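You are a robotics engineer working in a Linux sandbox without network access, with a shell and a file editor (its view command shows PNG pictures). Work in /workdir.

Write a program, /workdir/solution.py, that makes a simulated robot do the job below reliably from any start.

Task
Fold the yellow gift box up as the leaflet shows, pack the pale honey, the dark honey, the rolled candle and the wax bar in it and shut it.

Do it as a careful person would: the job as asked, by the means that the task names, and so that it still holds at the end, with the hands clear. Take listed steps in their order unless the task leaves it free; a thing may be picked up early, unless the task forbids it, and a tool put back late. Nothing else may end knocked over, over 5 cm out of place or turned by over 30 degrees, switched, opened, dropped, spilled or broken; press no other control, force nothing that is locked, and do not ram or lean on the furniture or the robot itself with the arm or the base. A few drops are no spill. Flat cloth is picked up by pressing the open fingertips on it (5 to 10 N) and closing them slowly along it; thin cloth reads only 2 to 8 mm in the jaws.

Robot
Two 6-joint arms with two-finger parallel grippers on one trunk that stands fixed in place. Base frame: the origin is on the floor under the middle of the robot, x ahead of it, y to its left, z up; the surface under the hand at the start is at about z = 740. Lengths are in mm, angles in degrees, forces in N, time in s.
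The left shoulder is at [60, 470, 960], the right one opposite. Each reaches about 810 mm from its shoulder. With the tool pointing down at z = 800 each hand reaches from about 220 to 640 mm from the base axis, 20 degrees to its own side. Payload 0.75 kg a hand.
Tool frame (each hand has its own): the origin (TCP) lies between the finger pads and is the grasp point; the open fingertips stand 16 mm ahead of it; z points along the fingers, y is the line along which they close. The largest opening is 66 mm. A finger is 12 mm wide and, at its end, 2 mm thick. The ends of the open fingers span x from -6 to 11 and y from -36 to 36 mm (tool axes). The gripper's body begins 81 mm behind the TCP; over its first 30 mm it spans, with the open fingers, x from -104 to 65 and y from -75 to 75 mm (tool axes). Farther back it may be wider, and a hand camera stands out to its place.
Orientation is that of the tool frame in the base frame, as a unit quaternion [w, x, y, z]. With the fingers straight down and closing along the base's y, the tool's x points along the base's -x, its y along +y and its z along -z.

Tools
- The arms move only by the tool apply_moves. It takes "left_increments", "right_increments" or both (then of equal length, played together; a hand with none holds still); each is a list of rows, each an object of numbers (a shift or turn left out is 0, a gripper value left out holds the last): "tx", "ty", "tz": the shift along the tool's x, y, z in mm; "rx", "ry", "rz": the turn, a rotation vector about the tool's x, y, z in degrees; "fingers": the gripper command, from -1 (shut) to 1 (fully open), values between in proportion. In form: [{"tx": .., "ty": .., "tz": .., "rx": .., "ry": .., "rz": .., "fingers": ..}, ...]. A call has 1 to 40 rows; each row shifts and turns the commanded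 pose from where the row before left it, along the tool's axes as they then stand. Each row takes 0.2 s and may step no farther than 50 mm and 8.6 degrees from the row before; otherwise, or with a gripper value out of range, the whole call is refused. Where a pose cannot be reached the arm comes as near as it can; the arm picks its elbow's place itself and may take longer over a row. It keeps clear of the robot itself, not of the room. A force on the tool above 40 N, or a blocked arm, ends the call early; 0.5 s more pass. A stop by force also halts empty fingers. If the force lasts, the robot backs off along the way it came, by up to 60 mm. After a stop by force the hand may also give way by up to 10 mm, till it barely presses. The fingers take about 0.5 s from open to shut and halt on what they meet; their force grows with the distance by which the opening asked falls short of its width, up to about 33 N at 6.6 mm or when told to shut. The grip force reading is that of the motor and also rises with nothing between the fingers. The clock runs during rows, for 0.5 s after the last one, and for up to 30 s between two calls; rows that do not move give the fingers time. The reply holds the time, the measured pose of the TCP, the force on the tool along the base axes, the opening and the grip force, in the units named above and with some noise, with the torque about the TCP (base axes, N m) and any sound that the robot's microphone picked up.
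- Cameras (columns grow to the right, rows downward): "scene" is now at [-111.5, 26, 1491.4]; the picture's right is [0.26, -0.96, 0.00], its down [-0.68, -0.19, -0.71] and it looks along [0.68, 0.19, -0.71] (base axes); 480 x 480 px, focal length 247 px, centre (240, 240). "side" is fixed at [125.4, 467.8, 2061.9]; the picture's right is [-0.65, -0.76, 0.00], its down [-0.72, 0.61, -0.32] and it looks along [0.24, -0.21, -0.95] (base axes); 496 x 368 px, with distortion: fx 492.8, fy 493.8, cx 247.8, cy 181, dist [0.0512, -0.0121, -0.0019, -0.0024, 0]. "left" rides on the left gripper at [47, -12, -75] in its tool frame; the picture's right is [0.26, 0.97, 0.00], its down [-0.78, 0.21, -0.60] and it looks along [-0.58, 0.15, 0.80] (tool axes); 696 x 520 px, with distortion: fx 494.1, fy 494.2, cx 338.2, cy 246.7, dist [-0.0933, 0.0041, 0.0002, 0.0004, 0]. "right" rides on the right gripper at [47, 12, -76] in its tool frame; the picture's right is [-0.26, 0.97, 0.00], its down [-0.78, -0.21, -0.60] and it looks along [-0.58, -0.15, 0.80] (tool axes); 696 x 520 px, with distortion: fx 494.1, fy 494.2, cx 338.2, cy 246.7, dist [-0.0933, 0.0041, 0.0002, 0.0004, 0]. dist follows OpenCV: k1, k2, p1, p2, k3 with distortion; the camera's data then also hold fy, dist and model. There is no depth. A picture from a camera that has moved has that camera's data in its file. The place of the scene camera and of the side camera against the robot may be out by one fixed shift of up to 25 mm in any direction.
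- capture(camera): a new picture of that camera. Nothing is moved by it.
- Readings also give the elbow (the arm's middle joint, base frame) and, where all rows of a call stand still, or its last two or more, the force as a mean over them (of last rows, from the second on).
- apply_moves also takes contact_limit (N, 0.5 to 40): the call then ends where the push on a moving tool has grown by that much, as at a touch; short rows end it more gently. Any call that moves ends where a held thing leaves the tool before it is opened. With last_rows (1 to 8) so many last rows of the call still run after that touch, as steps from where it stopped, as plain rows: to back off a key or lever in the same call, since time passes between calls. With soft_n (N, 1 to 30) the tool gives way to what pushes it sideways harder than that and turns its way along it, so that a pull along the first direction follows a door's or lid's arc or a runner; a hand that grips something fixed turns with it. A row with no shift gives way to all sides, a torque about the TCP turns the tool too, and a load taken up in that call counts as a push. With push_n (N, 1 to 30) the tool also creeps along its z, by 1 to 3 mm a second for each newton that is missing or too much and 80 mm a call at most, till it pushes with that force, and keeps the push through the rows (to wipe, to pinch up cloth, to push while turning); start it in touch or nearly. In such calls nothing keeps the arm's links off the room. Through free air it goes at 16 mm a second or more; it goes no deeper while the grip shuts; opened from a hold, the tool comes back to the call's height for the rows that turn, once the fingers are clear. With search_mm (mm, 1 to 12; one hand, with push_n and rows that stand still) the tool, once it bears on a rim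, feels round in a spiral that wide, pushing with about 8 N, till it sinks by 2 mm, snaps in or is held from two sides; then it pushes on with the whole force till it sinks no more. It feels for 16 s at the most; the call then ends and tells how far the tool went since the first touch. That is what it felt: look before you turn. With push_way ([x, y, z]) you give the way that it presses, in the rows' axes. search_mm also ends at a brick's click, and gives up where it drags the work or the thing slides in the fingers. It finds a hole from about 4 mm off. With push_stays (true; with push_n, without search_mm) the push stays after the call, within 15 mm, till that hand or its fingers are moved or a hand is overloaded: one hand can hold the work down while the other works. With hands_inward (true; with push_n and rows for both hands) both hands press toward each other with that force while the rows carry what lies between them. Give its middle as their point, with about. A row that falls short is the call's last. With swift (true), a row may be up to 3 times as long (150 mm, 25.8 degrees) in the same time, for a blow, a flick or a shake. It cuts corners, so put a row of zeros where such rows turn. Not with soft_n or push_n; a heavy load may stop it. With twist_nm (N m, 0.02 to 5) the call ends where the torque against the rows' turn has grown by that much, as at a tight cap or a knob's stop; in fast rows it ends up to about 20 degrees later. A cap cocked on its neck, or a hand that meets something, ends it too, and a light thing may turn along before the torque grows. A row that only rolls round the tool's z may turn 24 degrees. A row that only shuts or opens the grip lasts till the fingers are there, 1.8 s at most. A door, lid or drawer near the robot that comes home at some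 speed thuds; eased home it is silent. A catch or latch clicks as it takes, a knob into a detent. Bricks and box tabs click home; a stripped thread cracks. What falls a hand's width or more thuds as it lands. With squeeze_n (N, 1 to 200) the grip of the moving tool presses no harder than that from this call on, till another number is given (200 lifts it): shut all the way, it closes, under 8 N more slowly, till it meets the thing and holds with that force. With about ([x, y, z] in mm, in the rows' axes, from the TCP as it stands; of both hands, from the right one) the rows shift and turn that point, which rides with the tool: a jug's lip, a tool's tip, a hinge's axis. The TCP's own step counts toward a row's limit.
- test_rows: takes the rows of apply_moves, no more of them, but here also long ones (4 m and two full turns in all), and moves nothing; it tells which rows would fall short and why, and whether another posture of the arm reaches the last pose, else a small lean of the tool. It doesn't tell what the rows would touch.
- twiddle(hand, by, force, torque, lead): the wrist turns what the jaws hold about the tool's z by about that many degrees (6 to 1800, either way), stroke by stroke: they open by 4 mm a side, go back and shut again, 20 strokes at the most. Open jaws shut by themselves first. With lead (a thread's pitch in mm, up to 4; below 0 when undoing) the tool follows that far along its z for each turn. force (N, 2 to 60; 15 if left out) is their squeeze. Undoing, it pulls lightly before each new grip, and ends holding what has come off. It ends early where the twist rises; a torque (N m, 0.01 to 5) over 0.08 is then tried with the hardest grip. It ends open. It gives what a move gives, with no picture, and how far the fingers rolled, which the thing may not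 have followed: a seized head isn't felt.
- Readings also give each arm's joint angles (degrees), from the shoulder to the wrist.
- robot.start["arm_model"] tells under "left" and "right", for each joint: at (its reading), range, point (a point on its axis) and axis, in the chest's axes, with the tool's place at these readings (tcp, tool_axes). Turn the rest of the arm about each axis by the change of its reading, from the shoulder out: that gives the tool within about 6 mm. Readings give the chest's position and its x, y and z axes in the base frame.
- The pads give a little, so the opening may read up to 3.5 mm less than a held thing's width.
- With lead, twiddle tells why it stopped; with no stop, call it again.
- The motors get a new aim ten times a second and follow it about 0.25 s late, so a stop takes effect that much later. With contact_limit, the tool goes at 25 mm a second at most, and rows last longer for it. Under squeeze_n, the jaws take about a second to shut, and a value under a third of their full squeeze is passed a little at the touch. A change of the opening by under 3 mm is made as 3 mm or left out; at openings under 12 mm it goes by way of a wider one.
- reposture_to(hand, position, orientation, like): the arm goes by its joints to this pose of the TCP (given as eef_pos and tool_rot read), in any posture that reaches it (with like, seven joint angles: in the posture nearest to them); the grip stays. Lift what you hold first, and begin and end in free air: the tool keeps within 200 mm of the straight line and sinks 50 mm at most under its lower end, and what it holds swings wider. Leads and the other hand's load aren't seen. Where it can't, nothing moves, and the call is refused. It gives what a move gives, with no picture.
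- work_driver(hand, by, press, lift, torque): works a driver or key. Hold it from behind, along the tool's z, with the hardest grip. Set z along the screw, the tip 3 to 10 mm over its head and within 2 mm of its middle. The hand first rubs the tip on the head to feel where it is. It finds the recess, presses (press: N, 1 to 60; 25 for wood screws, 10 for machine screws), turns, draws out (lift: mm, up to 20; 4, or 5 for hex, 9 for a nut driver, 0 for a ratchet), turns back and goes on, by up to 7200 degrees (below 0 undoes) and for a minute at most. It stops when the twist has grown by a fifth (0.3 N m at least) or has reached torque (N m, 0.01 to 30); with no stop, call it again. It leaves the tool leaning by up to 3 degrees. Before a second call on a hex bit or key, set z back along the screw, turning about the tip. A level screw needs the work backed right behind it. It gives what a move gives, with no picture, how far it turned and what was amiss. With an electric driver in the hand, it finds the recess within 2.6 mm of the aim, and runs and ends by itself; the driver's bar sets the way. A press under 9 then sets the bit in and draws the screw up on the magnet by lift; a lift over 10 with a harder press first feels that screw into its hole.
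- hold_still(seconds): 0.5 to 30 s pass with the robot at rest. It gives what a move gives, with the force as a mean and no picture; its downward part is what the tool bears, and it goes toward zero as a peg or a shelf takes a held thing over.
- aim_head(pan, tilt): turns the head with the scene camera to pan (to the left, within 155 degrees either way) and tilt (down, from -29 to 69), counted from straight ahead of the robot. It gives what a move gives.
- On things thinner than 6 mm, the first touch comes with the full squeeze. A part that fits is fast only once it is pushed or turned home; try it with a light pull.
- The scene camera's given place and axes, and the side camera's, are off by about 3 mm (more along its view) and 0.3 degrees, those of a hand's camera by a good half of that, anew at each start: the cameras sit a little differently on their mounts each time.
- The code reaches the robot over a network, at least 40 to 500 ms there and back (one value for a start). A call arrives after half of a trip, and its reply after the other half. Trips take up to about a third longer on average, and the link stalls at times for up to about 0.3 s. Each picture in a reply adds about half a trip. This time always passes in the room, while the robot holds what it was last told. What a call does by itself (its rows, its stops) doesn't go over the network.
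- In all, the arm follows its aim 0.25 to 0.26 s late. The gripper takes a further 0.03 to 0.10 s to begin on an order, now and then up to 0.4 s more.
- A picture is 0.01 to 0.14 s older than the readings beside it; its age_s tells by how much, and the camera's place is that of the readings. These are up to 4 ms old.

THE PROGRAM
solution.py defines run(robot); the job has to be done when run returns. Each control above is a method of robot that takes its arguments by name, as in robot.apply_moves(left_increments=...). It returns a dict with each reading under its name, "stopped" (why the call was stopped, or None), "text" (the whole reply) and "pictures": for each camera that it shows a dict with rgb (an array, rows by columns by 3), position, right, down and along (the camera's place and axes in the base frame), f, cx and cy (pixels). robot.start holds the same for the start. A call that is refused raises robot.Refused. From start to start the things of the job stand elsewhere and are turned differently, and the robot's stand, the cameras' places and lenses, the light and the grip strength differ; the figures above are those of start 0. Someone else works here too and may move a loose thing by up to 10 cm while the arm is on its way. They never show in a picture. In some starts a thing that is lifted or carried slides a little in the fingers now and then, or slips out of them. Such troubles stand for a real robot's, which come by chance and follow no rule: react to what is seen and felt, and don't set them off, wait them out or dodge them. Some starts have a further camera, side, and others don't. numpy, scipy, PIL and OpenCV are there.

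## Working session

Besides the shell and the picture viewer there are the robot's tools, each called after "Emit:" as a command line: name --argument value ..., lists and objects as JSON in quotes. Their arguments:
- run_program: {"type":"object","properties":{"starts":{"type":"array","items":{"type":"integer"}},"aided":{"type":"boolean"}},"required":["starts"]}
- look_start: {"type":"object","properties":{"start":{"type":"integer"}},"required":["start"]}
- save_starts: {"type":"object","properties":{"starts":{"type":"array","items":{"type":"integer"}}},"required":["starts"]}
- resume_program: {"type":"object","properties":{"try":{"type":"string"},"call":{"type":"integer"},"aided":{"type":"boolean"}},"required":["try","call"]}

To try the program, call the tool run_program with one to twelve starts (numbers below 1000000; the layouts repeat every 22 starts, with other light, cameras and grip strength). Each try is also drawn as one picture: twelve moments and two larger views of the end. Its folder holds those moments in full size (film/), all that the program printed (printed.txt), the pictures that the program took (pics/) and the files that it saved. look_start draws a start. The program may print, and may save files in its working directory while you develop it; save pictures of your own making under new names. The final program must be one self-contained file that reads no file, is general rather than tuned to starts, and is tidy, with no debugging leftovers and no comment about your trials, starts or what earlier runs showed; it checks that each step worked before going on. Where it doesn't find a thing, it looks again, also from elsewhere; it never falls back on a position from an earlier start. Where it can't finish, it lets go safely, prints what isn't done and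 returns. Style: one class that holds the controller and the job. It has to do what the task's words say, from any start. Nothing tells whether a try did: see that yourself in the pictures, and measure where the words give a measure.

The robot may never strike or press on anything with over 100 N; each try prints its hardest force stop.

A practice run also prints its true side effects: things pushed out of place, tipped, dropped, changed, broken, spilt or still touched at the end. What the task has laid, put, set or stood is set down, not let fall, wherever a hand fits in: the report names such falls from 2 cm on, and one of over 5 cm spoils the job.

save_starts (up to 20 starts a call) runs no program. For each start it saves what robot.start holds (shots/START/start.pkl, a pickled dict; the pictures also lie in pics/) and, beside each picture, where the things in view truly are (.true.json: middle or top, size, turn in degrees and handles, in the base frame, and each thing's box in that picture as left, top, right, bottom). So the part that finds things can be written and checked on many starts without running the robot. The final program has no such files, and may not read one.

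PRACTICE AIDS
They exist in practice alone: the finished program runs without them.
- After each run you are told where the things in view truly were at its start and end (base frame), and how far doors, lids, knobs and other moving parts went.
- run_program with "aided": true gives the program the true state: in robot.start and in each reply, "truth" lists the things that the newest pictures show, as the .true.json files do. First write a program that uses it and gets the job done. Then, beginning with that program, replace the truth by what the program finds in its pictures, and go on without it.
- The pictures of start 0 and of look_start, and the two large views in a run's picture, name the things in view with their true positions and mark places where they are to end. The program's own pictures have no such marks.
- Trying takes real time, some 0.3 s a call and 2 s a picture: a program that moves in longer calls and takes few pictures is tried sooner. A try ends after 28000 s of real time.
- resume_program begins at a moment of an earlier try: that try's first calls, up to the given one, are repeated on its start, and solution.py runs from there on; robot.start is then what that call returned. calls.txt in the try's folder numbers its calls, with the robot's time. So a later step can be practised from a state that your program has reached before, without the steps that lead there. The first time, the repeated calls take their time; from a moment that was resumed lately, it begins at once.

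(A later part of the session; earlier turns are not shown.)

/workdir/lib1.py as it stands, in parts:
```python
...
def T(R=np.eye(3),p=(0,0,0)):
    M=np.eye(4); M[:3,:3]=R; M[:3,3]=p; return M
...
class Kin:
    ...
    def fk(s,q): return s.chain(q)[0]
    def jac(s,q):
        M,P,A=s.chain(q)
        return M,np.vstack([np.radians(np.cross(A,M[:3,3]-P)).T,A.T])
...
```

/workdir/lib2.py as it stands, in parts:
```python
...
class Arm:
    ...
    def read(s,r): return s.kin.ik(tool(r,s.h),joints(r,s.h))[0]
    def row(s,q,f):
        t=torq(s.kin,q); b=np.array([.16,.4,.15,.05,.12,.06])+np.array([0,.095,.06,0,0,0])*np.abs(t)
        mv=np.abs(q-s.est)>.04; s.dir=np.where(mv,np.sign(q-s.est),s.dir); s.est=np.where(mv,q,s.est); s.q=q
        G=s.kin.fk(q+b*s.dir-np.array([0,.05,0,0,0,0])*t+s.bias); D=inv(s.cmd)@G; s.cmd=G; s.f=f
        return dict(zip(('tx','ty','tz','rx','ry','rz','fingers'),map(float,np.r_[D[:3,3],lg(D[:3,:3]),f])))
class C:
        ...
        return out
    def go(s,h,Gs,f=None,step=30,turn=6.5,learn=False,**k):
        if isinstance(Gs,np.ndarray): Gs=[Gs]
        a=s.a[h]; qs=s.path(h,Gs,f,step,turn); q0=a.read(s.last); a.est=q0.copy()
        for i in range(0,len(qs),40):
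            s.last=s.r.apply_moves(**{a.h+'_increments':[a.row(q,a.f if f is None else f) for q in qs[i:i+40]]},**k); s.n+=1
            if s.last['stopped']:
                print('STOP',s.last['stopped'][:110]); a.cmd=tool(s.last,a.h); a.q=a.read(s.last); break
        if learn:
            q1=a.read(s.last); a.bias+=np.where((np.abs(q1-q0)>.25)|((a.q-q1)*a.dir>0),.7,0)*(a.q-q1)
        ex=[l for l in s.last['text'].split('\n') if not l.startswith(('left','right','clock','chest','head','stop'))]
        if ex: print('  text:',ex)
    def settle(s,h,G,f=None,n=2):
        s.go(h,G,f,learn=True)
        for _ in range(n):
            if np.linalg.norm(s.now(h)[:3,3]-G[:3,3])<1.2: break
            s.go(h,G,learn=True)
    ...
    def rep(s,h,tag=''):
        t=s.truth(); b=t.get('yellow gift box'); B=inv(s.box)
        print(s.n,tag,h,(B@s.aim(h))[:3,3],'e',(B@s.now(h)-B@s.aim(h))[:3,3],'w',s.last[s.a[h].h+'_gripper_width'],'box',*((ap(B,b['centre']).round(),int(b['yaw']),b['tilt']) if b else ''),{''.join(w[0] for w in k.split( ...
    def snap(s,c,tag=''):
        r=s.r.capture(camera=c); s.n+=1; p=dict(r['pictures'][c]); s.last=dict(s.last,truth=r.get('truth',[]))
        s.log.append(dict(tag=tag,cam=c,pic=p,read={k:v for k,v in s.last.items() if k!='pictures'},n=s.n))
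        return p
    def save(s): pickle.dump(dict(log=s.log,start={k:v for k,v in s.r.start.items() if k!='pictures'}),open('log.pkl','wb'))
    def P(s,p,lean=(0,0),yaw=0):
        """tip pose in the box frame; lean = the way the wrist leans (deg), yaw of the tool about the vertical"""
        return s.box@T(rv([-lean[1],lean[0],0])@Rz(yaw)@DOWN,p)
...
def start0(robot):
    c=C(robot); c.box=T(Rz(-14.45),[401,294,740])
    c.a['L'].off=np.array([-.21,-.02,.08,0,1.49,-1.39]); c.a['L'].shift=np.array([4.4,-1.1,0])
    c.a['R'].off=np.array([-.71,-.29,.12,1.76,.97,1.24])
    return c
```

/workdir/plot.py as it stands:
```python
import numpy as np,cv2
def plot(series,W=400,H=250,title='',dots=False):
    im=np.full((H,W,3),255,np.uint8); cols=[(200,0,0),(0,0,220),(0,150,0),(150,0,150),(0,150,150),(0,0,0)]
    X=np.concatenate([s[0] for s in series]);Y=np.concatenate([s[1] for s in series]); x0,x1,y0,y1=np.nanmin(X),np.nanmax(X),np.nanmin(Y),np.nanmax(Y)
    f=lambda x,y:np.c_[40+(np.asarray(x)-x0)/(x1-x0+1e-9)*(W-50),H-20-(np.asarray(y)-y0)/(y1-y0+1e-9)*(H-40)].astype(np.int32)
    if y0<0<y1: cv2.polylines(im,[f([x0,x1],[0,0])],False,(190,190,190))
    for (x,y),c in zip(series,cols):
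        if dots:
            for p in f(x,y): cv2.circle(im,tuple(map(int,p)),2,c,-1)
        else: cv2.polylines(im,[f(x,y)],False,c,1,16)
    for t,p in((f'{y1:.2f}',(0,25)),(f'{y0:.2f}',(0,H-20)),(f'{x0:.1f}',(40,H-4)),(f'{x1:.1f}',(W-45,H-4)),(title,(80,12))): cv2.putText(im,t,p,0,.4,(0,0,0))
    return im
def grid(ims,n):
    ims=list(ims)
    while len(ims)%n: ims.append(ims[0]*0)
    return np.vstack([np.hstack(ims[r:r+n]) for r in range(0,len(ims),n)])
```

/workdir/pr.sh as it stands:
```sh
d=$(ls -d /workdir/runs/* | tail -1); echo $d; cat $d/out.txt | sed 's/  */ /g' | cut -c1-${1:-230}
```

View /workdir/v/a.png

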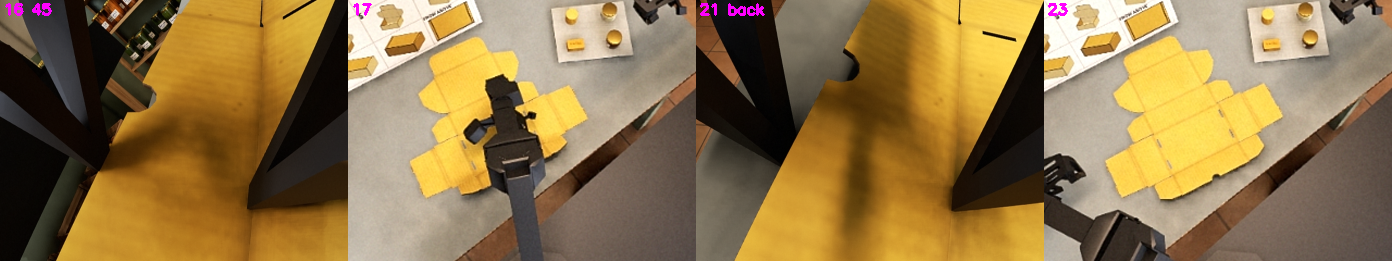

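```bash
cd /workdir; python3 - <<'E'
s=open('lib2.py').read()
s=s.replace("def row(s,q,f):","def row(s,q,f,F=None):")
s=s.replace("G=s.kin.fk(q+b*s.dir","ff=0 if F is None else s.kin.jac(q)[1][:3].T@np.array(F,float)*.0573/np.array([3,4,4,.6,2.5,.5])\n        G=s.kin.fk(q+ff+b*s.dir")
s=s.replace("learn=False,**k):","learn=False,F=None,**k):").replace("a.row(q,a.f if f is None else f)","a.row(q,a.f if f is None else f,F)")
s=s.replace("'w',s.last","'F',np.round(s.last[s.a[h].h+'_force']),'w',s.last")
open('lib2.py','w').write(s)
E
cat lib1.py lib2.py > solution.py; cat >> solution.py <<'E'
def run(robot):
    c=start0(robot); P=c.P; Pf=c.Pf; F=[0,0,-8]
    c.go('L',P([0,290,150],(0,25),0),1,learn=True)
    c.snap('side')
    Q=lambda x,z,l,w=66:P([x,-40,z],(l,0),90)@T(p=[0,w/2,0])
    c.go('L',[P([-60,100,150],(0,0),90),Q(-54.5,60,-2.5)],learn=True); c.settle('L',Q(-54.5,12,-2.5)); c.go('L',Q(-54.5,2.8,-2.5),step=4,F=F); c.rep('L')
    c.go('L',Q(-54.5,2.8,-2.5),-1,squeeze_n=3,F=F); c.rep('L','sq');c.go('L',[Q(-54.5,2.8,-2.5)]*3,F=F); c.rep('L','sq')
    for a in(25,45,58):
        c.go('L',Q(-54.5,2.8,a,63),turn=4,F=F); c.rep('L',a)
    c.go('L',Q(-54.5,2.8,58),1,F=F); c.rep('L','open')
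    c.go('L',Q(-54.5,2.8,0),turn=6,F=F); c.rep('L','back')
    for w in(58,54,50,46,42):
        c.go('L',Q(-54.5,2.8,0,max(w,c.last['left_gripper_width']-5)),w/33-1,F=F,squeeze_n=5); c.rep('L',f'w{w}')
    w=c.last['left_gripper_width']
    for a in(20,40):
        c.go('L',Q(-54.5,2.8,a,w),turn=4,F=F); c.rep('L',a)
    c.go('L',[Q(-54.5,2.8,40,(w+66)/2),Q(-54.5,2.8,40,66)],1,F=F); c.rep('L','open')
    c.go('L',Q(-54.5,2.8,0),turn=6,F=F); c.rep('L','back')
    for w in(50,42,34,26,18,10,4):
        c.go('L',Q(-54.5,2.8,0,max(w,c.last['left_gripper_width']-10)),w/33-1,F=F); c.rep('L',f'w{w}')
    w=c.last['left_gripper_width']
    for a in(10,20,30,40):
        c.go('L',Q(-54.5,2.8,a,w),turn=4,F=F); c.rep('L',a)
        c.go('L',Q(-54.5,2.8,0,w),turn=4,F=F)
        for u in(20,35,50): c.go('L',Q(-54.5,2.8,0,u),u/33-1,F=F)
        c.rep('L','  rel')
        for u in(35,20,w): c.go('L',Q(-54.5,2.8,0,u),u/33-1,F=F)
    c.go('L',Q(-54.5,4,20,30),1)
    c.go('L',[Q(-54.5,100,20,30),P([0,290,150],(0,25),0)]); c.snap('side'); c.rep('L')
    c.save()
E
python3 dry.py
```

```text
dry ok 65
```

Emit:
run_program --starts '[0]' --aided true

```text
start 0: the program ran to its end; ended at 135 s after 65 calls; force stops 1, the hardest at 46 N; side effects: none; picture: runs/011_start0/film.png
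truly, at the start (base frame, mm): yellow gift box middle [401.0, 294.0, 741.0], turned -104.0 degrees; pale honey middle [479.0, -148.0, 767.0], turned 146.0 degrees; yellow gift box inside top [405.0, 293.0, 743.0], turned -104.0 degrees; dark honey middle [413.0, -103.0, 767.0], turned 146.0 degrees; rolled candle middle [536.0, -65.0, 765.0], turned 146.0 degrees; wax bar middle [469.0, -20.0, 758.0], turned -124.0 degrees; yellow gift box right outer wall middle [370.0, 173.0, 741.0], turned to -0.0 degrees (shut 90.0, open 0.0); yellow gift box right front ear middle [288.0, 204.0, 741.0], turned to -0.0 degrees (shut 90.0, open 0.0); honey gift fittings board middle [474.0, -84.0, 744.0], turned 146.0 degrees; yellow gift box right wall top middle [361.0, 139.0, 741.0], turned to 0.0 degrees (shut 90.0, open 0.0); yellow gift box front wall middle [316.0, 316.0, 741.0], turned to 0.0 degrees (shut 90.0, open 0.0); yellow gift box right back ear middle [456.0, 161.0, 741.0], turned to 0.0 degrees (shut 90.0, open 0.0); yellow gift box right inner wall middle [353.0, 106.0, 741.0], turned to 0.0 degrees (shut 90.0, open 0.0); yellow gift box back wall middle [486.0, 272.0, 741.0], turned to -0.0 degrees (shut 90.0, open 0.0); yellow gift box left front ear middle [345.0, 427.0, 741.0], turned to -0.0 degrees (shut 90.0, open 0.0); yellow gift box left outer wall middle [432.0, 415.0, 741.0], turned to -0.0 degrees (shut 90.0, open 0.0)
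truly, at the end (base frame, mm): yellow gift box middle [375.0, 287.0, 742.0], turned -110.0 degrees; pale honey middle [479.0, -148.0, 767.0], turned 146.0 degrees; yellow gift box inside top [379.0, 286.0, 743.0], turned -110.0 degrees; dark honey middle [413.0, -103.0, 767.0], turned 146.0 degrees; rolled candle middle [536.0, -65.0, 765.0], turned 146.0 degrees; wax bar middle [469.0, -20.0, 758.0], turned -124.0 degrees; yellow gift box left inner wall middle [441.0, 469.0, 742.0], turned to -0.0 degrees (shut 90.0, open 0.0); yellow gift box left wall top middle [430.0, 437.0, 742.0], turned to -0.0 degrees (shut 90.0, open 0.0); yellow gift box left outer wall middle [418.0, 404.0, 742.0], turned to 0.0 degrees (shut 90.0, open 0.0); yellow gift box left front ear middle [333.0, 425.0, 742.0], turned to 0.2 degrees (shut 90.0, open 0.0); yellow gift box left back ear middle [496.0, 365.0, 742.0], turned to 0.0 degrees (shut 90.0, open 0.0); yellow gift box left lid wing middle [575.0, 326.0, 742.0], turned to 0.0 degrees (shut 90.0, open 0.0); honey gift fittings board middle [474.0, -84.0, 744.0], turned 146.0 degrees; yellow gift box front wall middle [292.0, 317.0, 742.0], turned to 0.9 degrees (shut 90.0, open 0.0); yellow gift box back wall middle [458.0, 257.0, 742.0], turned to -0.0 degrees (shut 90.0, open 0.0); yellow gift box right inner wall middle [308.0, 105.0, 742.0], turned to -0.0 degrees (shut 90.0, open 0.0)
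truly, parts that move: yellow gift box right outer wall turns from 90 (shut) to 0 (open) degrees: -0 at the start, -0 to 0.2 on the way, 0 at the end; yellow gift box right front ear turns from 90 (shut) to 0 (open) degrees: -0 at the start, -0 to 0.5 on the way, 0.5 at the end; yellow gift box right wall top turns from 90 (shut) to 0 (open) degrees: 0 at the start, 0 to 0 on the way, -0 at the end; yellow gift box front wall turns from 90 (shut) to 0 (open) degrees: 0 at the start, 0 to 9 on the way, 0.9 at the end; yellow gift box right back ear turns from 90 (shut) to 0 (open) degrees: 0 at the start, 0 to 0 on the way, 0 at the end; yellow gift box right inner wall turns from 90 (shut) to 0 (open) degrees: 0 at the start, 0 to 0 on the way, -0 at the end; yellow gift box back wall turns from 90 (shut) to 0 (open) degrees: -0 at the start, -0.3 to -0 on the way, -0 at the end; yellow gift box left front ear turns from 90 (shut) to 0 (open) degrees: -0 at the start, -0 to 0.2 on the way, 0.2 at the end
```

```bash
cd /workdir; sh pr.sh
```

```text
/workdir/runs/011_start0
7 L [-87.5 -40. 1.4] e [-3.5 1.7 0.1] F [-2. 4. 18.] w 65.3 box [ 0. -0. 2.] -104 0 {}
8 sq L [-87.5 -40. 1.4] e [-2.1 1.1 0.1] F [-6. 5. 17.] w 60.3 box [-1. -0. 2.] -104 0 {}
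9 sq L [-87.5 -40. 1.4] e [-2.1 1.1 0.1] F [-5. 6. 16.] w 60.1 box [-1. -0. 2.] -104 0 {}
10 25 L [-83. -40. 16.1] e [-0. 1.4 -3.9] F [-3. 2. 6.] w 41.2 box [-4. -0. 2.] -105 0 {}
11 45 L [-76.8 -40. 25.1] e [-2.4 3.2 -9. ] F [-7. 3. 2.] w 6.5 box [-5. -0. 2.] -105 0 {'fw': 0.7}
12 58 L [-71.2 -40. 29.5] e [ -2.8 2.6 -10.2] F [-8. 3. 3.] w 0.0 box [-5. -0. 2.] -105 0 {'fw': 0.7}
13 open L [-72. -40. 30.8] e [-0.7 1.9 -0.4] F [0. 0. 7.] w 64.1 box [ 1. -1. 2.] -105 0 {'fw': 0.9}
14 back L [-87.5 -40. 2.8] e [ 0.3 -0.5 -0.2] F [ 6. -3. 2.] w 65.9 box [ 3. -1. 2.] -104 0 {'fw': 0.9}
15 w58 L [-85. -40. 2.8] e [-2. -0.3 -0.2] F [-7. 4. 13.] w 60.1 box [ 2. -1. 2.] -105 0 {'fw': 0.9}
16 w54 L [-82.1 -40. 2.8] e [-2. -0.2 -0.1] F [-4. 2. 13.] w 55.4 box [ 3. -1. 2.] -105 0 {}
17 w50 L [-79.7 -40. 2.8] e [-2.6 -0.1 -0.3] F [-9. 5. 19.] w 49.9 box [ 2. -1. 2.] -105 0 {}
18 w46 L [-77.5 -40. 2.8] e [-3.4 0.1 0. ] F [-9. 4. 16.] w 46.3 box [ 2. -1. 2.] -105 0 {}
19 w42 L [-75.5 -40. 2.8] e [-3.6 0.3 -0.2] F [-12. 5. 17.] w 42.1 box [ 2. -1. 2.] -105 0 {}
20 20 L [-74.3 -40. 10. ] e [-3. -0.3 -0. ] F [-9. 4. 15.] w 41.8 box [ 2. -1. 2.] -105 0 {}
21 40 L [-70.6 -40. 16.3] e [-2.6 0. 0. ] F [-8. 2. 17.] w 41.4 box [ 2. -1. 2.] -105 0 {}
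STOP stopped in row 2 (left hand): the force on the tool passed its limit at 46 N (the readings are from after the 
22 open L [-74.2 -40.6 24.6] e [0. 0. 0.] F [-4. 2. 1.] w 61.6 box [12. -7. 2.] -109 0 {'fw': 0.8}
23 back L [-87.5 -40. 2.8] e [3. 1.4 0.1] F [ 8. -3. 3.] w 66.1 box [10. -7. 2.] -109 0 {'fw': 0.8}
24 w50 L [-82.6 -40. 2.8] e [-1.5 1.5 -0.2] F [-8. 7. 21.] w 60.8 box [ 8. -7. 2.] -109 0 {'fw': 0.8}
25 w42 L [-79.9 -40. 2.8] e [-3.7 1.2 -0.5] F [-13. 7. 24.] w 60.7 box [ 8. -7. 2.] -109 0 {'fw': 0.8}
26 w34 L [-79.9 -40. 2.8] e [-3.1 1.2 -0.2] F [-11. 7. 21.] w 60.7 box [ 9. -7. 2.] -109 0 {'fw': 0.8}
27 w26 L [-79.9 -40. 2.8] e [-2.7 1. -0.2] F [-9. 5. 19.] w 60.7 box [ 9. -7. 2.] -109 0 {'fw': 0.8}
28 w18 L [-79.9 -40. 2.8] e [-2.1 0.8 -0.2] F [-8. 5. 18.] w 60.7 box [ 9. -7. 2.] -109 0 {'fw': 0.8}
29 w10 L [-79.9 -40. 2.8] e [-1.8 0.8 -0.2] F [-8. 3. 19.] w 60.7 box [10. -7. 2.] -109 0 {'fw': 0.8}
30 w4 L [-79.9 -40. 2.8] e [-1.6 0.9 -0.2] F [-6. 3. 18.] w 60.7 box [10. -7. 2.] -109 0 {'fw': 0.8}
31 10 L [-84.4 -40. 8.1] e [ 3.6 0.7 -0.6] F [-2. 1. 12.] w 60.1 box [10. -7. 2.] -109 0 {'fw': 9.0}
35 rel L [-79.5 -40. 2.8] e [4.7 0.9 0.2] F [ 9. -4. 6.] w 49.3 box [ 6. -7. 2.] -108 0 {}
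39 20 L [-83. -40. 13.2] e [ 2.7 1.2 -0.6] F [-4. 3. 18.] w 59.8 box [ 4. -6. 2.] -108 0 {'fw': 0.8}
43 rel L [-79.5 -40. 2.8] e [3.4 1.6 0.3] F [ 9. -4. 5.] w 49.7 box [-1. -5. 2.] -107 0 {}
47 30 L [-80.8 -40. 18. ] e [ 2. 1.5 -0.4] F [-5. 2. 19.] w 59.0 box [-28. -8. 1.] -109 0 {'fw': 0.8}
51 rel L [-79.5 -40. 2.8] e [2.9 1.6 0.2] F [ 8. -4. 3.] w 49.9 box [-32. -9. 2.] -110 0 {}
55 40 L [-77.7 -40. 22.3] e [ 0.9 1.9 -0.3] F [-8. 2. 21.] w 58.9 box [-29. -11. 1.] -110 0 {'fw': 0.8}
59 rel L [-79.5 -40. 2.8] e [5.3 1.7 0. ] F [ 9. -3. 6.] w 49.7 box [-33. -11. 2.] -110 0 {}
65 L [ -0. 290. 150.] e [-1.1 -0.6 -9.3] F [-9. -3. -1.] w 65.9 box [-23. -13. 2.] -110 0 {'fw': 0.9}
```

```bash
cd /workdir && ls && cat lib1.py && cat lib2.py
```

```text
dry.py
lib0.py
lib1.py
lib2.py
pics
plot.py
poses.pkl
pr.sh
runs
seg.py
shots
show.py
solution.py
start0
t1.py
t2.py
t3.py
t4.py
t5.py
t6.py
v
import numpy as np, cv2, pickle
from scipy.spatial.transform import Rotation as Rot
np.set_printoptions(precision=1,suppress=True,linewidth=200)
def qR(q): return Rot.from_quat([q[1],q[2],q[3],q[0]]).as_matrix()
def rv(v): return cv2.Rodrigues(np.radians(np.asarray(v,float)))[0]
def lg(R): return Rot.from_matrix(R).as_rotvec(degrees=True)
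def Rx(a): return rv([a,0,0])
def Ry(a): return rv([0,a,0])
def Rz(a): return rv([0,0,a])
def T(R=np.eye(3),p=(0,0,0)):
    M=np.eye(4); M[:3,:3]=R; M[:3,3]=p; return M
def inv(M): return T(M[:3,:3].T,-M[:3,:3].T@M[:3,3])
def ap(M,P): return np.asarray(P,float)@M[:3,:3].T+M[:3,3]
DOWN=np.diag([-1.,1,-1])
J=[0,1,3,4,5,6]
class Kin:
    def __init__(s,start,h):
        m=start['arm_model'][h]; C=T(np.array(start['chest axes']).T,start['chest position'])
        s.q0=np.array(m['at'])[J]; s.rng=np.array(m['range'])[J]
        s.pt=ap(C,np.array(m['point'])[J]); s.ax=np.array(m['axis'])[J]@C[:3,:3].T
        s.ax/=np.linalg.norm(s.ax,axis=1)[:,None]
        s.T0=C@T(Rot.from_matrix(np.array(m['tool_axes']).T).as_matrix(),m['tcp'])
    def chain(s,q):
        M=np.eye(4); P=[];A=[]
        for i in range(6):
            P.append(ap(M,s.pt[i])); A.append(M[:3,:3]@s.ax[i])
            R=rv(s.ax[i]*(q[i]-s.q0[i])); M=M@T(R,s.pt[i]-R@s.pt[i])
        return M@s.T0,np.array(P),np.array(A)
    def fk(s,q): return s.chain(q)[0]
    def jac(s,q):
        M,P,A=s.chain(q)
        return M,np.vstack([np.radians(np.cross(A,M[:3,3]-P)).T,A.T])
    def ik(s,G,q):
        q=np.array(q,float); W=np.array([1,1,1,3,3,3.])
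        for _ in range(60):
            M,Jm=s.jac(q); e=np.r_[G[:3,3]-M[:3,3],lg(G[:3,:3]@M[:3,:3].T)]*W
            if np.abs(e).max()<0.02: break
            Jm=Jm*W[:,None]; d=np.linalg.solve(Jm.T@Jm+0.02*np.eye(6),Jm.T@e)
            q=np.clip(q+d/max(1,np.abs(d).max()/15),s.rng[:,0]+1,s.rng[:,1]-1)
        return q,np.abs(e).max()
def campose(c): return T(Rot.from_matrix(np.array([c['right'],c['down'],c['along']]).T).as_matrix(),c['position'])
def Kd(c): return np.array([[c['f'],0,c['cx']],[0,c.get('fy',c['f']),c['cy']],[0,0,1.]]),np.array(c.get('dist',[0]*5),float)
def proj(c,Pc):
    K,d=Kd(c); z=np.maximum(Pc[...,2],1e-3); x=Pc[...,0]/z; y=Pc[...,1]/z; r=np.minimum(x*x+y*y,2.0)
    g=1+d[0]*r+d[1]*r*r+d[4]*r**3
    return np.stack([K[0,0]*(x*g+2*d[2]*x*y+d[3]*(r+2*x*x))+K[0,2],K[1,1]*(y*g+d[2]*(r+2*y*y)+2*d[3]*x*y)+K[1,2]],-1)
def rays(c,uv):
    K,d=Kd(c); u=cv2.undistortPoints(np.asarray(uv,float).reshape(-1,1,2),K,d).reshape(-1,2)
    return np.c_[u,np.ones(len(u))]
def tool(r,h): return T(qR(r[h+'_tool_rot']),r[h+'_eef_pos'])
def joints(r,h): return np.array(r[h+'_joint angles'])[J]
class B:
    def __init__(s,robot):
        s.r=robot; s.last=robot.start; s.log=[]
        s.kin={h:Kin(robot.start,h) for h in('left','right')}
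        s.cmd={h:tool(s.last,h) for h in s.kin}
        s.cam={h:inv(tool(s.last,h))@campose(s.last['pictures'][h]) for h in s.kin}
    def send(s,h,path,f=None,**k):
        rows=[]
        for G in path:
            D=inv(s.cmd[h])@G; d=dict(zip(('tx','ty','tz','rx','ry','rz'),map(float,np.r_[D[:3,3],lg(D[:3,:3])])))
            if f is not None: d['fingers']=f
            rows.append(d); s.cmd[h]=G
        for i in range(0,len(rows),40):
            s.last=s.r.apply_moves(**{h+'_increments':rows[i:i+40]},**k)
            if s.last['stopped']: print('STOP',s.last['stopped']); break
        return s.last
    def go(s,h,G,f=None,step=40,**k):
        A=s.cmd[h]; w=lg(A[:3,:3].T@G[:3,:3]); d=G[:3,3]-A[:3,3]
        n=int(max(1,np.ceil(np.linalg.norm(d)/step),np.ceil(np.linalg.norm(w)/8)))
        return s.send(h,[T(A[:3,:3]@rv(w*i/n),A[:3,3]+d*i/n) for i in range(1,n+1)],f,**k)
    def snap(s,c,tag=''):
        r=s.r.capture(camera=c); p=dict(r['pictures'][c])
        s.log.append(dict(tag=tag,cam=c,pic=p,read={k:v for k,v in s.last.items() if k!='pictures'},truth=r.get('truth'),cmd=dict(s.cmd)))
        return p
    def save(s): pickle.dump(dict(log=s.log,start={k:v for k,v in s.r.start.items() if k!='pictures'},cam=s.cam),open('log.pkl','wb'))
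import builtins
_out=[]
def print(*a): _out.append(' '.join(map(str,a))); open('out.txt','w').write('\n'.join(_out)+'\n')
TIP=T(p=[4,0,16])
def torq(kin,q):
    M,P,A=kin.chain(q); g=np.array([0,0,-9.81e-3])
    ms=[(1,.8,(P[1]+P[2])/2+.2*(P[2]-P[1])),(2,.32,P[2]+(P[3]-P[2])*.55),(3,.41,P[3]+(P[4]-P[3])*.5),(4,.12,P[4]+(P[5]-P[4])*.5),(5,.7,ap(M,[-12,0,-110]))]
    return np.array([sum(A[j]@np.cross(c-P[j],m*g) for k,m,c in ms if k>=j) for j in range(6)])
def lerp(A,G,t):
    return T(A[:3,:3]@rv(lg(A[:3,:3].T@G[:3,:3])*t),A[:3,3]+(G[:3,3]-A[:3,3])*t)
class Arm:
    def __init__(s,start,h):
        s.h=h; s.kin=Kin(start,h); s.cmd=tool(start,h); s.cam=inv(s.cmd)@campose(start['pictures'][h])
        s.off=np.zeros(6); s.shift=np.zeros(3); s.bias=np.zeros(6); s.q=s.kin.ik(s.cmd,joints(start,h))[0]; s.dir=np.zeros(6); s.f=1; s.ext=s.q.copy()
    def tip(s,q): return T(p=s.shift)@s.kin.fk(q+s.off)@TIP
    def solve(s,G,q):
        q,e=s.kin.ik(T(p=-s.shift)@G@inv(TIP),q+s.off); return q-s.off,e
    def read(s,r): return s.kin.ik(tool(r,s.h),joints(r,s.h))[0]
    def row(s,q,f,F=None):
        t=torq(s.kin,q); b=np.array([.16,.4,.15,.05,.12,.06])+np.array([0,.095,.06,0,0,0])*np.abs(t)
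        mv=np.abs(q-s.est)>.04; s.dir=np.where(mv,np.sign(q-s.est),s.dir); s.est=np.where(mv,q,s.est); s.q=q
        ff=0 if F is None else s.kin.jac(q)[1][:3].T@np.array(F,float)*.0573/np.array([3,4,4,.6,2.5,.5])
        G=s.kin.fk(q+ff+b*s.dir-np.array([0,.05,0,0,0,0])*t+s.bias); D=inv(s.cmd)@G; s.cmd=G; s.f=f
        return dict(zip(('tx','ty','tz','rx','ry','rz','fingers'),map(float,np.r_[D[:3,3],lg(D[:3,:3]),f])))
class C:
    def __init__(s,robot,state=None):
        s.r=robot; s.last=robot.start; s.log=[]; s.n=0
        if state: s.a,s.box=pickle.loads(state)
        else: s.a={h[0].upper():Arm(robot.start,h) for h in('left','right')}
    def now(s,h): return s.a[h].tip(s.a[h].read(s.last))
    def aim(s,h): return s.a[h].tip(s.a[h].q)
    def path(s,h,Gs,f=None,step=30,turn=6.5):
        a=s.a[h]; A=s.aim(h); q=a.q; out=[]
        for G in Gs:
            n=int(max(1,np.ceil(np.linalg.norm(G[:3,3]-A[:3,3])/step-1e-3),np.ceil(np.linalg.norm(lg(A[:3,:3].T@G[:3,:3]))/turn)))
            for i in range(1,n+1):
                q,e=a.solve(lerp(A,G,i/n),q); out.append(q)
                if e>1: print('unreachable',h,q,e)
            A=G
        return out
    def go(s,h,Gs,f=None,step=30,turn=6.5,learn=False,F=None,**k):
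        if isinstance(Gs,np.ndarray): Gs=[Gs]
        a=s.a[h]; qs=s.path(h,Gs,f,step,turn); q0=a.read(s.last); a.est=q0.copy()
        for i in range(0,len(qs),40):
            s.last=s.r.apply_moves(**{a.h+'_increments':[a.row(q,a.f if f is None else f,F) for q in qs[i:i+40]]},**k); s.n+=1
            if s.last['stopped']:
                print('STOP',s.last['stopped'][:110]); a.cmd=tool(s.last,a.h); a.q=a.read(s.last); break
        if learn:
            q1=a.read(s.last); a.bias+=np.where((np.abs(q1-q0)>.25)|((a.q-q1)*a.dir>0),.7,0)*(a.q-q1)
        ex=[l for l in s.last['text'].split('\n') if not l.startswith(('left','right','clock','chest','head','stop'))]
        if ex: print('  text:',ex)
    def settle(s,h,G,f=None,n=2):
        s.go(h,G,f,learn=True)
        for _ in range(n):
            if np.linalg.norm(s.now(h)[:3,3]-G[:3,3])<1.2: break
            s.go(h,G,learn=True)
    def truth(s): return {t['name'].replace('yellow gift box ',''):t for t in s.last.get('truth',[])}
    def rep(s,h,tag=''):
        t=s.truth(); b=t.get('yellow gift box'); B=inv(s.box)
        print(s.n,tag,h,(B@s.aim(h))[:3,3],'e',(B@s.now(h)-B@s.aim(h))[:3,3],'F',np.round(s.last[s.a[h].h+'_force']),'w',s.last[s.a[h].h+'_gripper_width'],'box',*((ap(B,b['centre']).round(),int(b['yaw']),b['tilt']) if b else ''),{''.join(w[0] for w in k.split()):v['now'] for k,v in t.items() if abs(v.get('now',0))>.5})
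    def snap(s,c,tag=''):
        r=s.r.capture(camera=c); s.n+=1; p=dict(r['pictures'][c]); s.last=dict(s.last,truth=r.get('truth',[]))
        s.log.append(dict(tag=tag,cam=c,pic=p,read={k:v for k,v in s.last.items() if k!='pictures'},n=s.n))
        return p
    def save(s): pickle.dump(dict(log=s.log,start={k:v for k,v in s.r.start.items() if k!='pictures'}),open('log.pkl','wb'))
    def P(s,p,lean=(0,0),yaw=0):
        """tip pose in the box frame; lean = the way the wrist leans (deg), yaw of the tool about the vertical"""
        return s.box@T(rv([-lean[1],lean[0],0])@Rz(yaw)@DOWN,p)
    def Pf(s,p,lean,yaw,dy):
        return s.P(p,lean,yaw)@T(p=[0,-dy,0])
    def rebox(s):
        t=s.truth(); A=[];Bq=[]
        for n,p in PIV.items():
            if n in t and abs(t[n]['now'])<400: A.append(p); Bq.append(t[n]['pivot'][:2])
        b=t['yellow gift box']; A.append((0,0)); Bq.append(b['centre'][:2]); A=np.array(A,float);Bq=np.array(Bq)
        a=A-A.mean(0);q=Bq-Bq.mean(0); num=(a[:,0]*q[:,1]-a[:,1]*q[:,0]).sum(); den=(a*q).sum(); y=np.radians(b['yaw']+90)
        R=Rz(np.degrees(np.arctan2(num+3e3*np.sin(y),den+3e3*np.cos(y)))); s.box=T(R,np.r_[Bq.mean(0)-R[:2,:2]@A.mean(0),740])
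PIV={'right outer wall':(0,-93.3),'left outer wall':(0,93.3),'front wall':(-56.5,0),'back wall':(56.5,0)}
def start0(robot):
    c=C(robot); c.box=T(Rz(-14.45),[401,294,740])
    c.a['L'].off=np.array([-.21,-.02,.08,0,1.49,-1.39]); c.a['L'].shift=np.array([4.4,-1.1,0])
    c.a['R'].off=np.array([-.71,-.29,.12,1.76,.97,1.24])
    return c
```

```bash
cd /workdir && cat dry.py pr.sh show.py; cat solution.py | tail -70; ls start0 start0/pics; ls tries* runs* 2>/dev/null | head -30
```

```text
import sys,pickle,os,runpy,json,glob
from lib1 import *
class Refused(Exception): pass
class Mock:
    Refused=Refused
    def __init__(s,n):
        s.start=pickle.load(open(f'/workdir/shots/{n}/start.pkl','rb')); s.st=dict(s.start); s.k={h:Kin(s.start,h) for h in('left','right')}
        s.c={h:tool(s.start,h) for h in s.k}; s.n=0
        s.st['truth']=s.start['truth']=json.load(open(f'/workdir/shots/{n}/pics/000_side.true.json'))['things']; s.st['text']=''
    def apply_moves(s,**k):
        s.n+=1
        for h in s.k:
            for i,r in enumerate(k.get(h+'_increments',[])):
                t=[r.get(a,0) for a in('tx','ty','tz')]; w=[r.get(a,0) for a in('rx','ry','rz')]
                if np.linalg.norm(t)>50 or np.linalg.norm(w)>8.6: print('STEP',s.n,h,i,t,w)
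                s.c[h]=s.c[h]@T(rv(w),t); q,e=s.k[h].ik(s.c[h],joints(s.st,h)); s.st[h+'_joint angles']=list(np.insert(q,2,0))
                if e>2 or abs(q[4])<8: print('REACH',s.n,h,i,q,e)
                if 'fingers' in r: s.st[h+'_gripper_width']=33*(1+r['fingers'])
            M=s.c[h]; s.st[h+'_eef_pos']=list(M[:3,3]); s.st[h+'_tool_rot']=list(np.roll(Rot.from_matrix(M[:3,:3]).as_quat(),1))
        return dict(s.st)
    def __getattr__(s,a):
        def f(**k): s.n+=1; return dict(s.st)
        return f
os.makedirs('/tmp/dry',exist_ok=True); m=Mock(sys.argv[1] if len(sys.argv)>1 else 0); os.chdir('/tmp/dry')
runpy.run_path('/workdir/solution.py')['run'](m); print('dry ok',m.n); os.system('grep -i unreach out.txt | head')
d=$(ls -d /workdir/runs/* | tail -1); echo $d; cat $d/out.txt | sed 's/  */ /g' | cut -c1-${1:-230}
import sys,glob,pickle,cv2,numpy as np
from plot import grid
run=sorted(glob.glob('runs/*'))[-1] if len(sys.argv)<2 or sys.argv[1]=='-' else glob.glob(f'runs/{sys.argv[1]}*')[0]
n=int(sys.argv[2]) if len(sys.argv)>2 else 4
L=pickle.load(open(run+'/log.pkl','rb'))['log']
if len(sys.argv)>3: L=[L[i] for i in eval(sys.argv[3])]
W=int(sys.argv[4]) if len(sys.argv)>4 else 348; H=W*3//4; ims=[]
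for l in L:
    im=l['pic']['rgb'][...,::-1]
    if l['cam'] in('left','right'): im=im[::-1,::-1]
    if l['cam']=='side': im=im[90:330,90:410]
    if l['cam']=='scene': im=im[150:345,100:360]
    im=cv2.resize(im,(W,H),interpolation=cv2.INTER_AREA if im.shape[1]>W else cv2.INTER_CUBIC).copy(); cv2.putText(im,f"{l['n']} {l['tag']}",(3,14),0,.5,(255,0,255),2); ims.append(im)
cv2.imwrite('v/a.png',grid(ims,n))
        for i in range(0,len(qs),40):
            s.last=s.r.apply_moves(**{a.h+'_increments':[a.row(q,a.f if f is None else f,F) for q in qs[i:i+40]]},**k); s.n+=1
            if s.last['stopped']:
                print('STOP',s.last['stopped'][:110]); a.cmd=tool(s.last,a.h); a.q=a.read(s.last); break
        if learn:
            q1=a.read(s.last); a.bias+=np.where((np.abs(q1-q0)>.25)|((a.q-q1)*a.dir>0),.7,0)*(a.q-q1)
        ex=[l for l in s.last['text'].split('\n') if not l.startswith(('left','right','clock','chest','head','stop'))]
        if ex: print('  text:',ex)
    def settle(s,h,G,f=None,n=2):
        s.go(h,G,f,learn=True)
        for _ in range(n):
            if np.linalg.norm(s.now(h)[:3,3]-G[:3,3])<1.2: break
            s.go(h,G,learn=True)
    def truth(s): return {t['name'].replace('yellow gift box ',''):t for t in s.last.get('truth',[])}
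    def rep(s,h,tag=''):
        t=s.truth(); b=t.get('yellow gift box'); B=inv(s.box)
        print(s.n,tag,h,(B@s.aim(h))[:3,3],'e',(B@s.now(h)-B@s.aim(h))[:3,3],'F',np.round(s.last[s.a[h].h+'_force']),'w',s.last[s.a[h].h+'_gripper_width'],'box',*((ap(B,b['centre']).round(),int(b['yaw']),b['tilt']) if b else ''),{''.join(w[0] for w in k.split()):v['now'] for k,v in t.items() if abs(v.get('now',0))>.5})
    def snap(s,c,tag=''):
        r=s.r.capture(camera=c); s.n+=1; p=dict(r['pictures'][c]); s.last=dict(s.last,truth=r.get('truth',[]))
        s.log.append(dict(tag=tag,cam=c,pic=p,read={k:v for k,v in s.last.items() if k!='pictures'},n=s.n))
        return p
    def save(s): pickle.dump(dict(log=s.log,start={k:v for k,v in s.r.start.items() if k!='pictures'}),open('log.pkl','wb'))
    def P(s,p,lean=(0,0),yaw=0):
        """tip pose in the box frame; lean = the way the wrist leans (deg), yaw of the tool about the vertical"""
        return s.box@T(rv([-lean[1],lean[0],0])@Rz(yaw)@DOWN,p)
    def Pf(s,p,lean,yaw,dy):
        return s.P(p,lean,yaw)@T(p=[0,-dy,0])
    def rebox(s):
        t=s.truth(); A=[];Bq=[]
        for n,p in PIV.items():
            if n in t and abs(t[n]['now'])<400: A.append(p); Bq.append(t[n]['pivot'][:2])
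        b=t['yellow gift box']; A.append((0,0)); Bq.append(b['centre'][:2]); A=np.array(A,float);Bq=np.array(Bq)
        a=A-A.mean(0);q=Bq-Bq.mean(0); num=(a[:,0]*q[:,1]-a[:,1]*q[:,0]).sum(); den=(a*q).sum(); y=np.radians(b['yaw']+90)
        R=Rz(np.degrees(np.arctan2(num+3e3*np.sin(y),den+3e3*np.cos(y)))); s.box=T(R,np.r_[Bq.mean(0)-R[:2,:2]@A.mean(0),740])
PIV={'right outer wall':(0,-93.3),'left outer wall':(0,93.3),'front wall':(-56.5,0),'back wall':(56.5,0)}
def start0(robot):
    c=C(robot); c.box=T(Rz(-14.45),[401,294,740])
    c.a['L'].off=np.array([-.21,-.02,.08,0,1.49,-1.39]); c.a['L'].shift=np.array([4.4,-1.1,0])
    c.a['R'].off=np.array([-.71,-.29,.12,1.76,.97,1.24])
    return c
def run(robot):
    c=start0(robot); P=c.P; Pf=c.Pf; F=[0,0,-8]
    c.go('L',P([0,290,150],(0,25),0),1,learn=True)
    c.snap('side')
    Q=lambda x,z,l,w=66:P([x,-40,z],(l,0),90)@T(p=[0,w/2,0])
    c.go('L',[P([-60,100,150],(0,0),90),Q(-54.5,60,-2.5)],learn=True); c.settle('L',Q(-54.5,12,-2.5)); c.go('L',Q(-54.5,2.8,-2.5),step=4,F=F); c.rep('L')
    c.go('L',Q(-54.5,2.8,-2.5),-1,squeeze_n=3,F=F); c.rep('L','sq');c.go('L',[Q(-54.5,2.8,-2.5)]*3,F=F); c.rep('L','sq')
    for a in(25,45,58):
        c.go('L',Q(-54.5,2.8,a,63),turn=4,F=F); c.rep('L',a)
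    c.go('L',Q(-54.5,2.8,58),1,F=F); c.rep('L','open')
    c.go('L',Q(-54.5,2.8,0),turn=6,F=F); c.rep('L','back')
    for w in(58,54,50,46,42):
        c.go('L',Q(-54.5,2.8,0,max(w,c.last['left_gripper_width']-5)),w/33-1,F=F,squeeze_n=5); c.rep('L',f'w{w}')
    w=c.last['left_gripper_width']
    for a in(20,40):
        c.go('L',Q(-54.5,2.8,a,w),turn=4,F=F); c.rep('L',a)
    c.go('L',[Q(-54.5,2.8,40,(w+66)/2),Q(-54.5,2.8,40,66)],1,F=F); c.rep('L','open')
    c.go('L',Q(-54.5,2.8,0),turn=6,F=F); c.rep('L','back')
    for w in(50,42,34,26,18,10,4):
        c.go('L',Q(-54.5,2.8,0,max(w,c.last['left_gripper_width']-10)),w/33-1,F=F); c.rep('L',f'w{w}')
    w=c.last['left_gripper_width']
    for a in(10,20,30,40):
        c.go('L',Q(-54.5,2.8,a,w),turn=4,F=F); c.rep('L',a)
        c.go('L',Q(-54.5,2.8,0,w),turn=4,F=F)
        for u in(20,35,50): c.go('L',Q(-54.5,2.8,0,u),u/33-1,F=F)
        c.rep('L','  rel')
        for u in(35,20,w): c.go('L',Q(-54.5,2.8,0,u),u/33-1,F=F)
    c.go('L',Q(-54.5,4,20,30),1)
    c.go('L',[Q(-54.5,100,20,30),P([0,290,150],(0,25),0)]); c.snap('side'); c.rep('L')
    c.save()
start0:
pics

start0/pics:
000_left.json
000_left.png
000_right.json
000_right.png
000_scene.json
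000_scene.png
000_side.json
000_side.png
runs:
002_start0
003_start0
004_start0
005_start0
006_start0
007_start0
008_start0
009_start0
010_start0
011_start0
```

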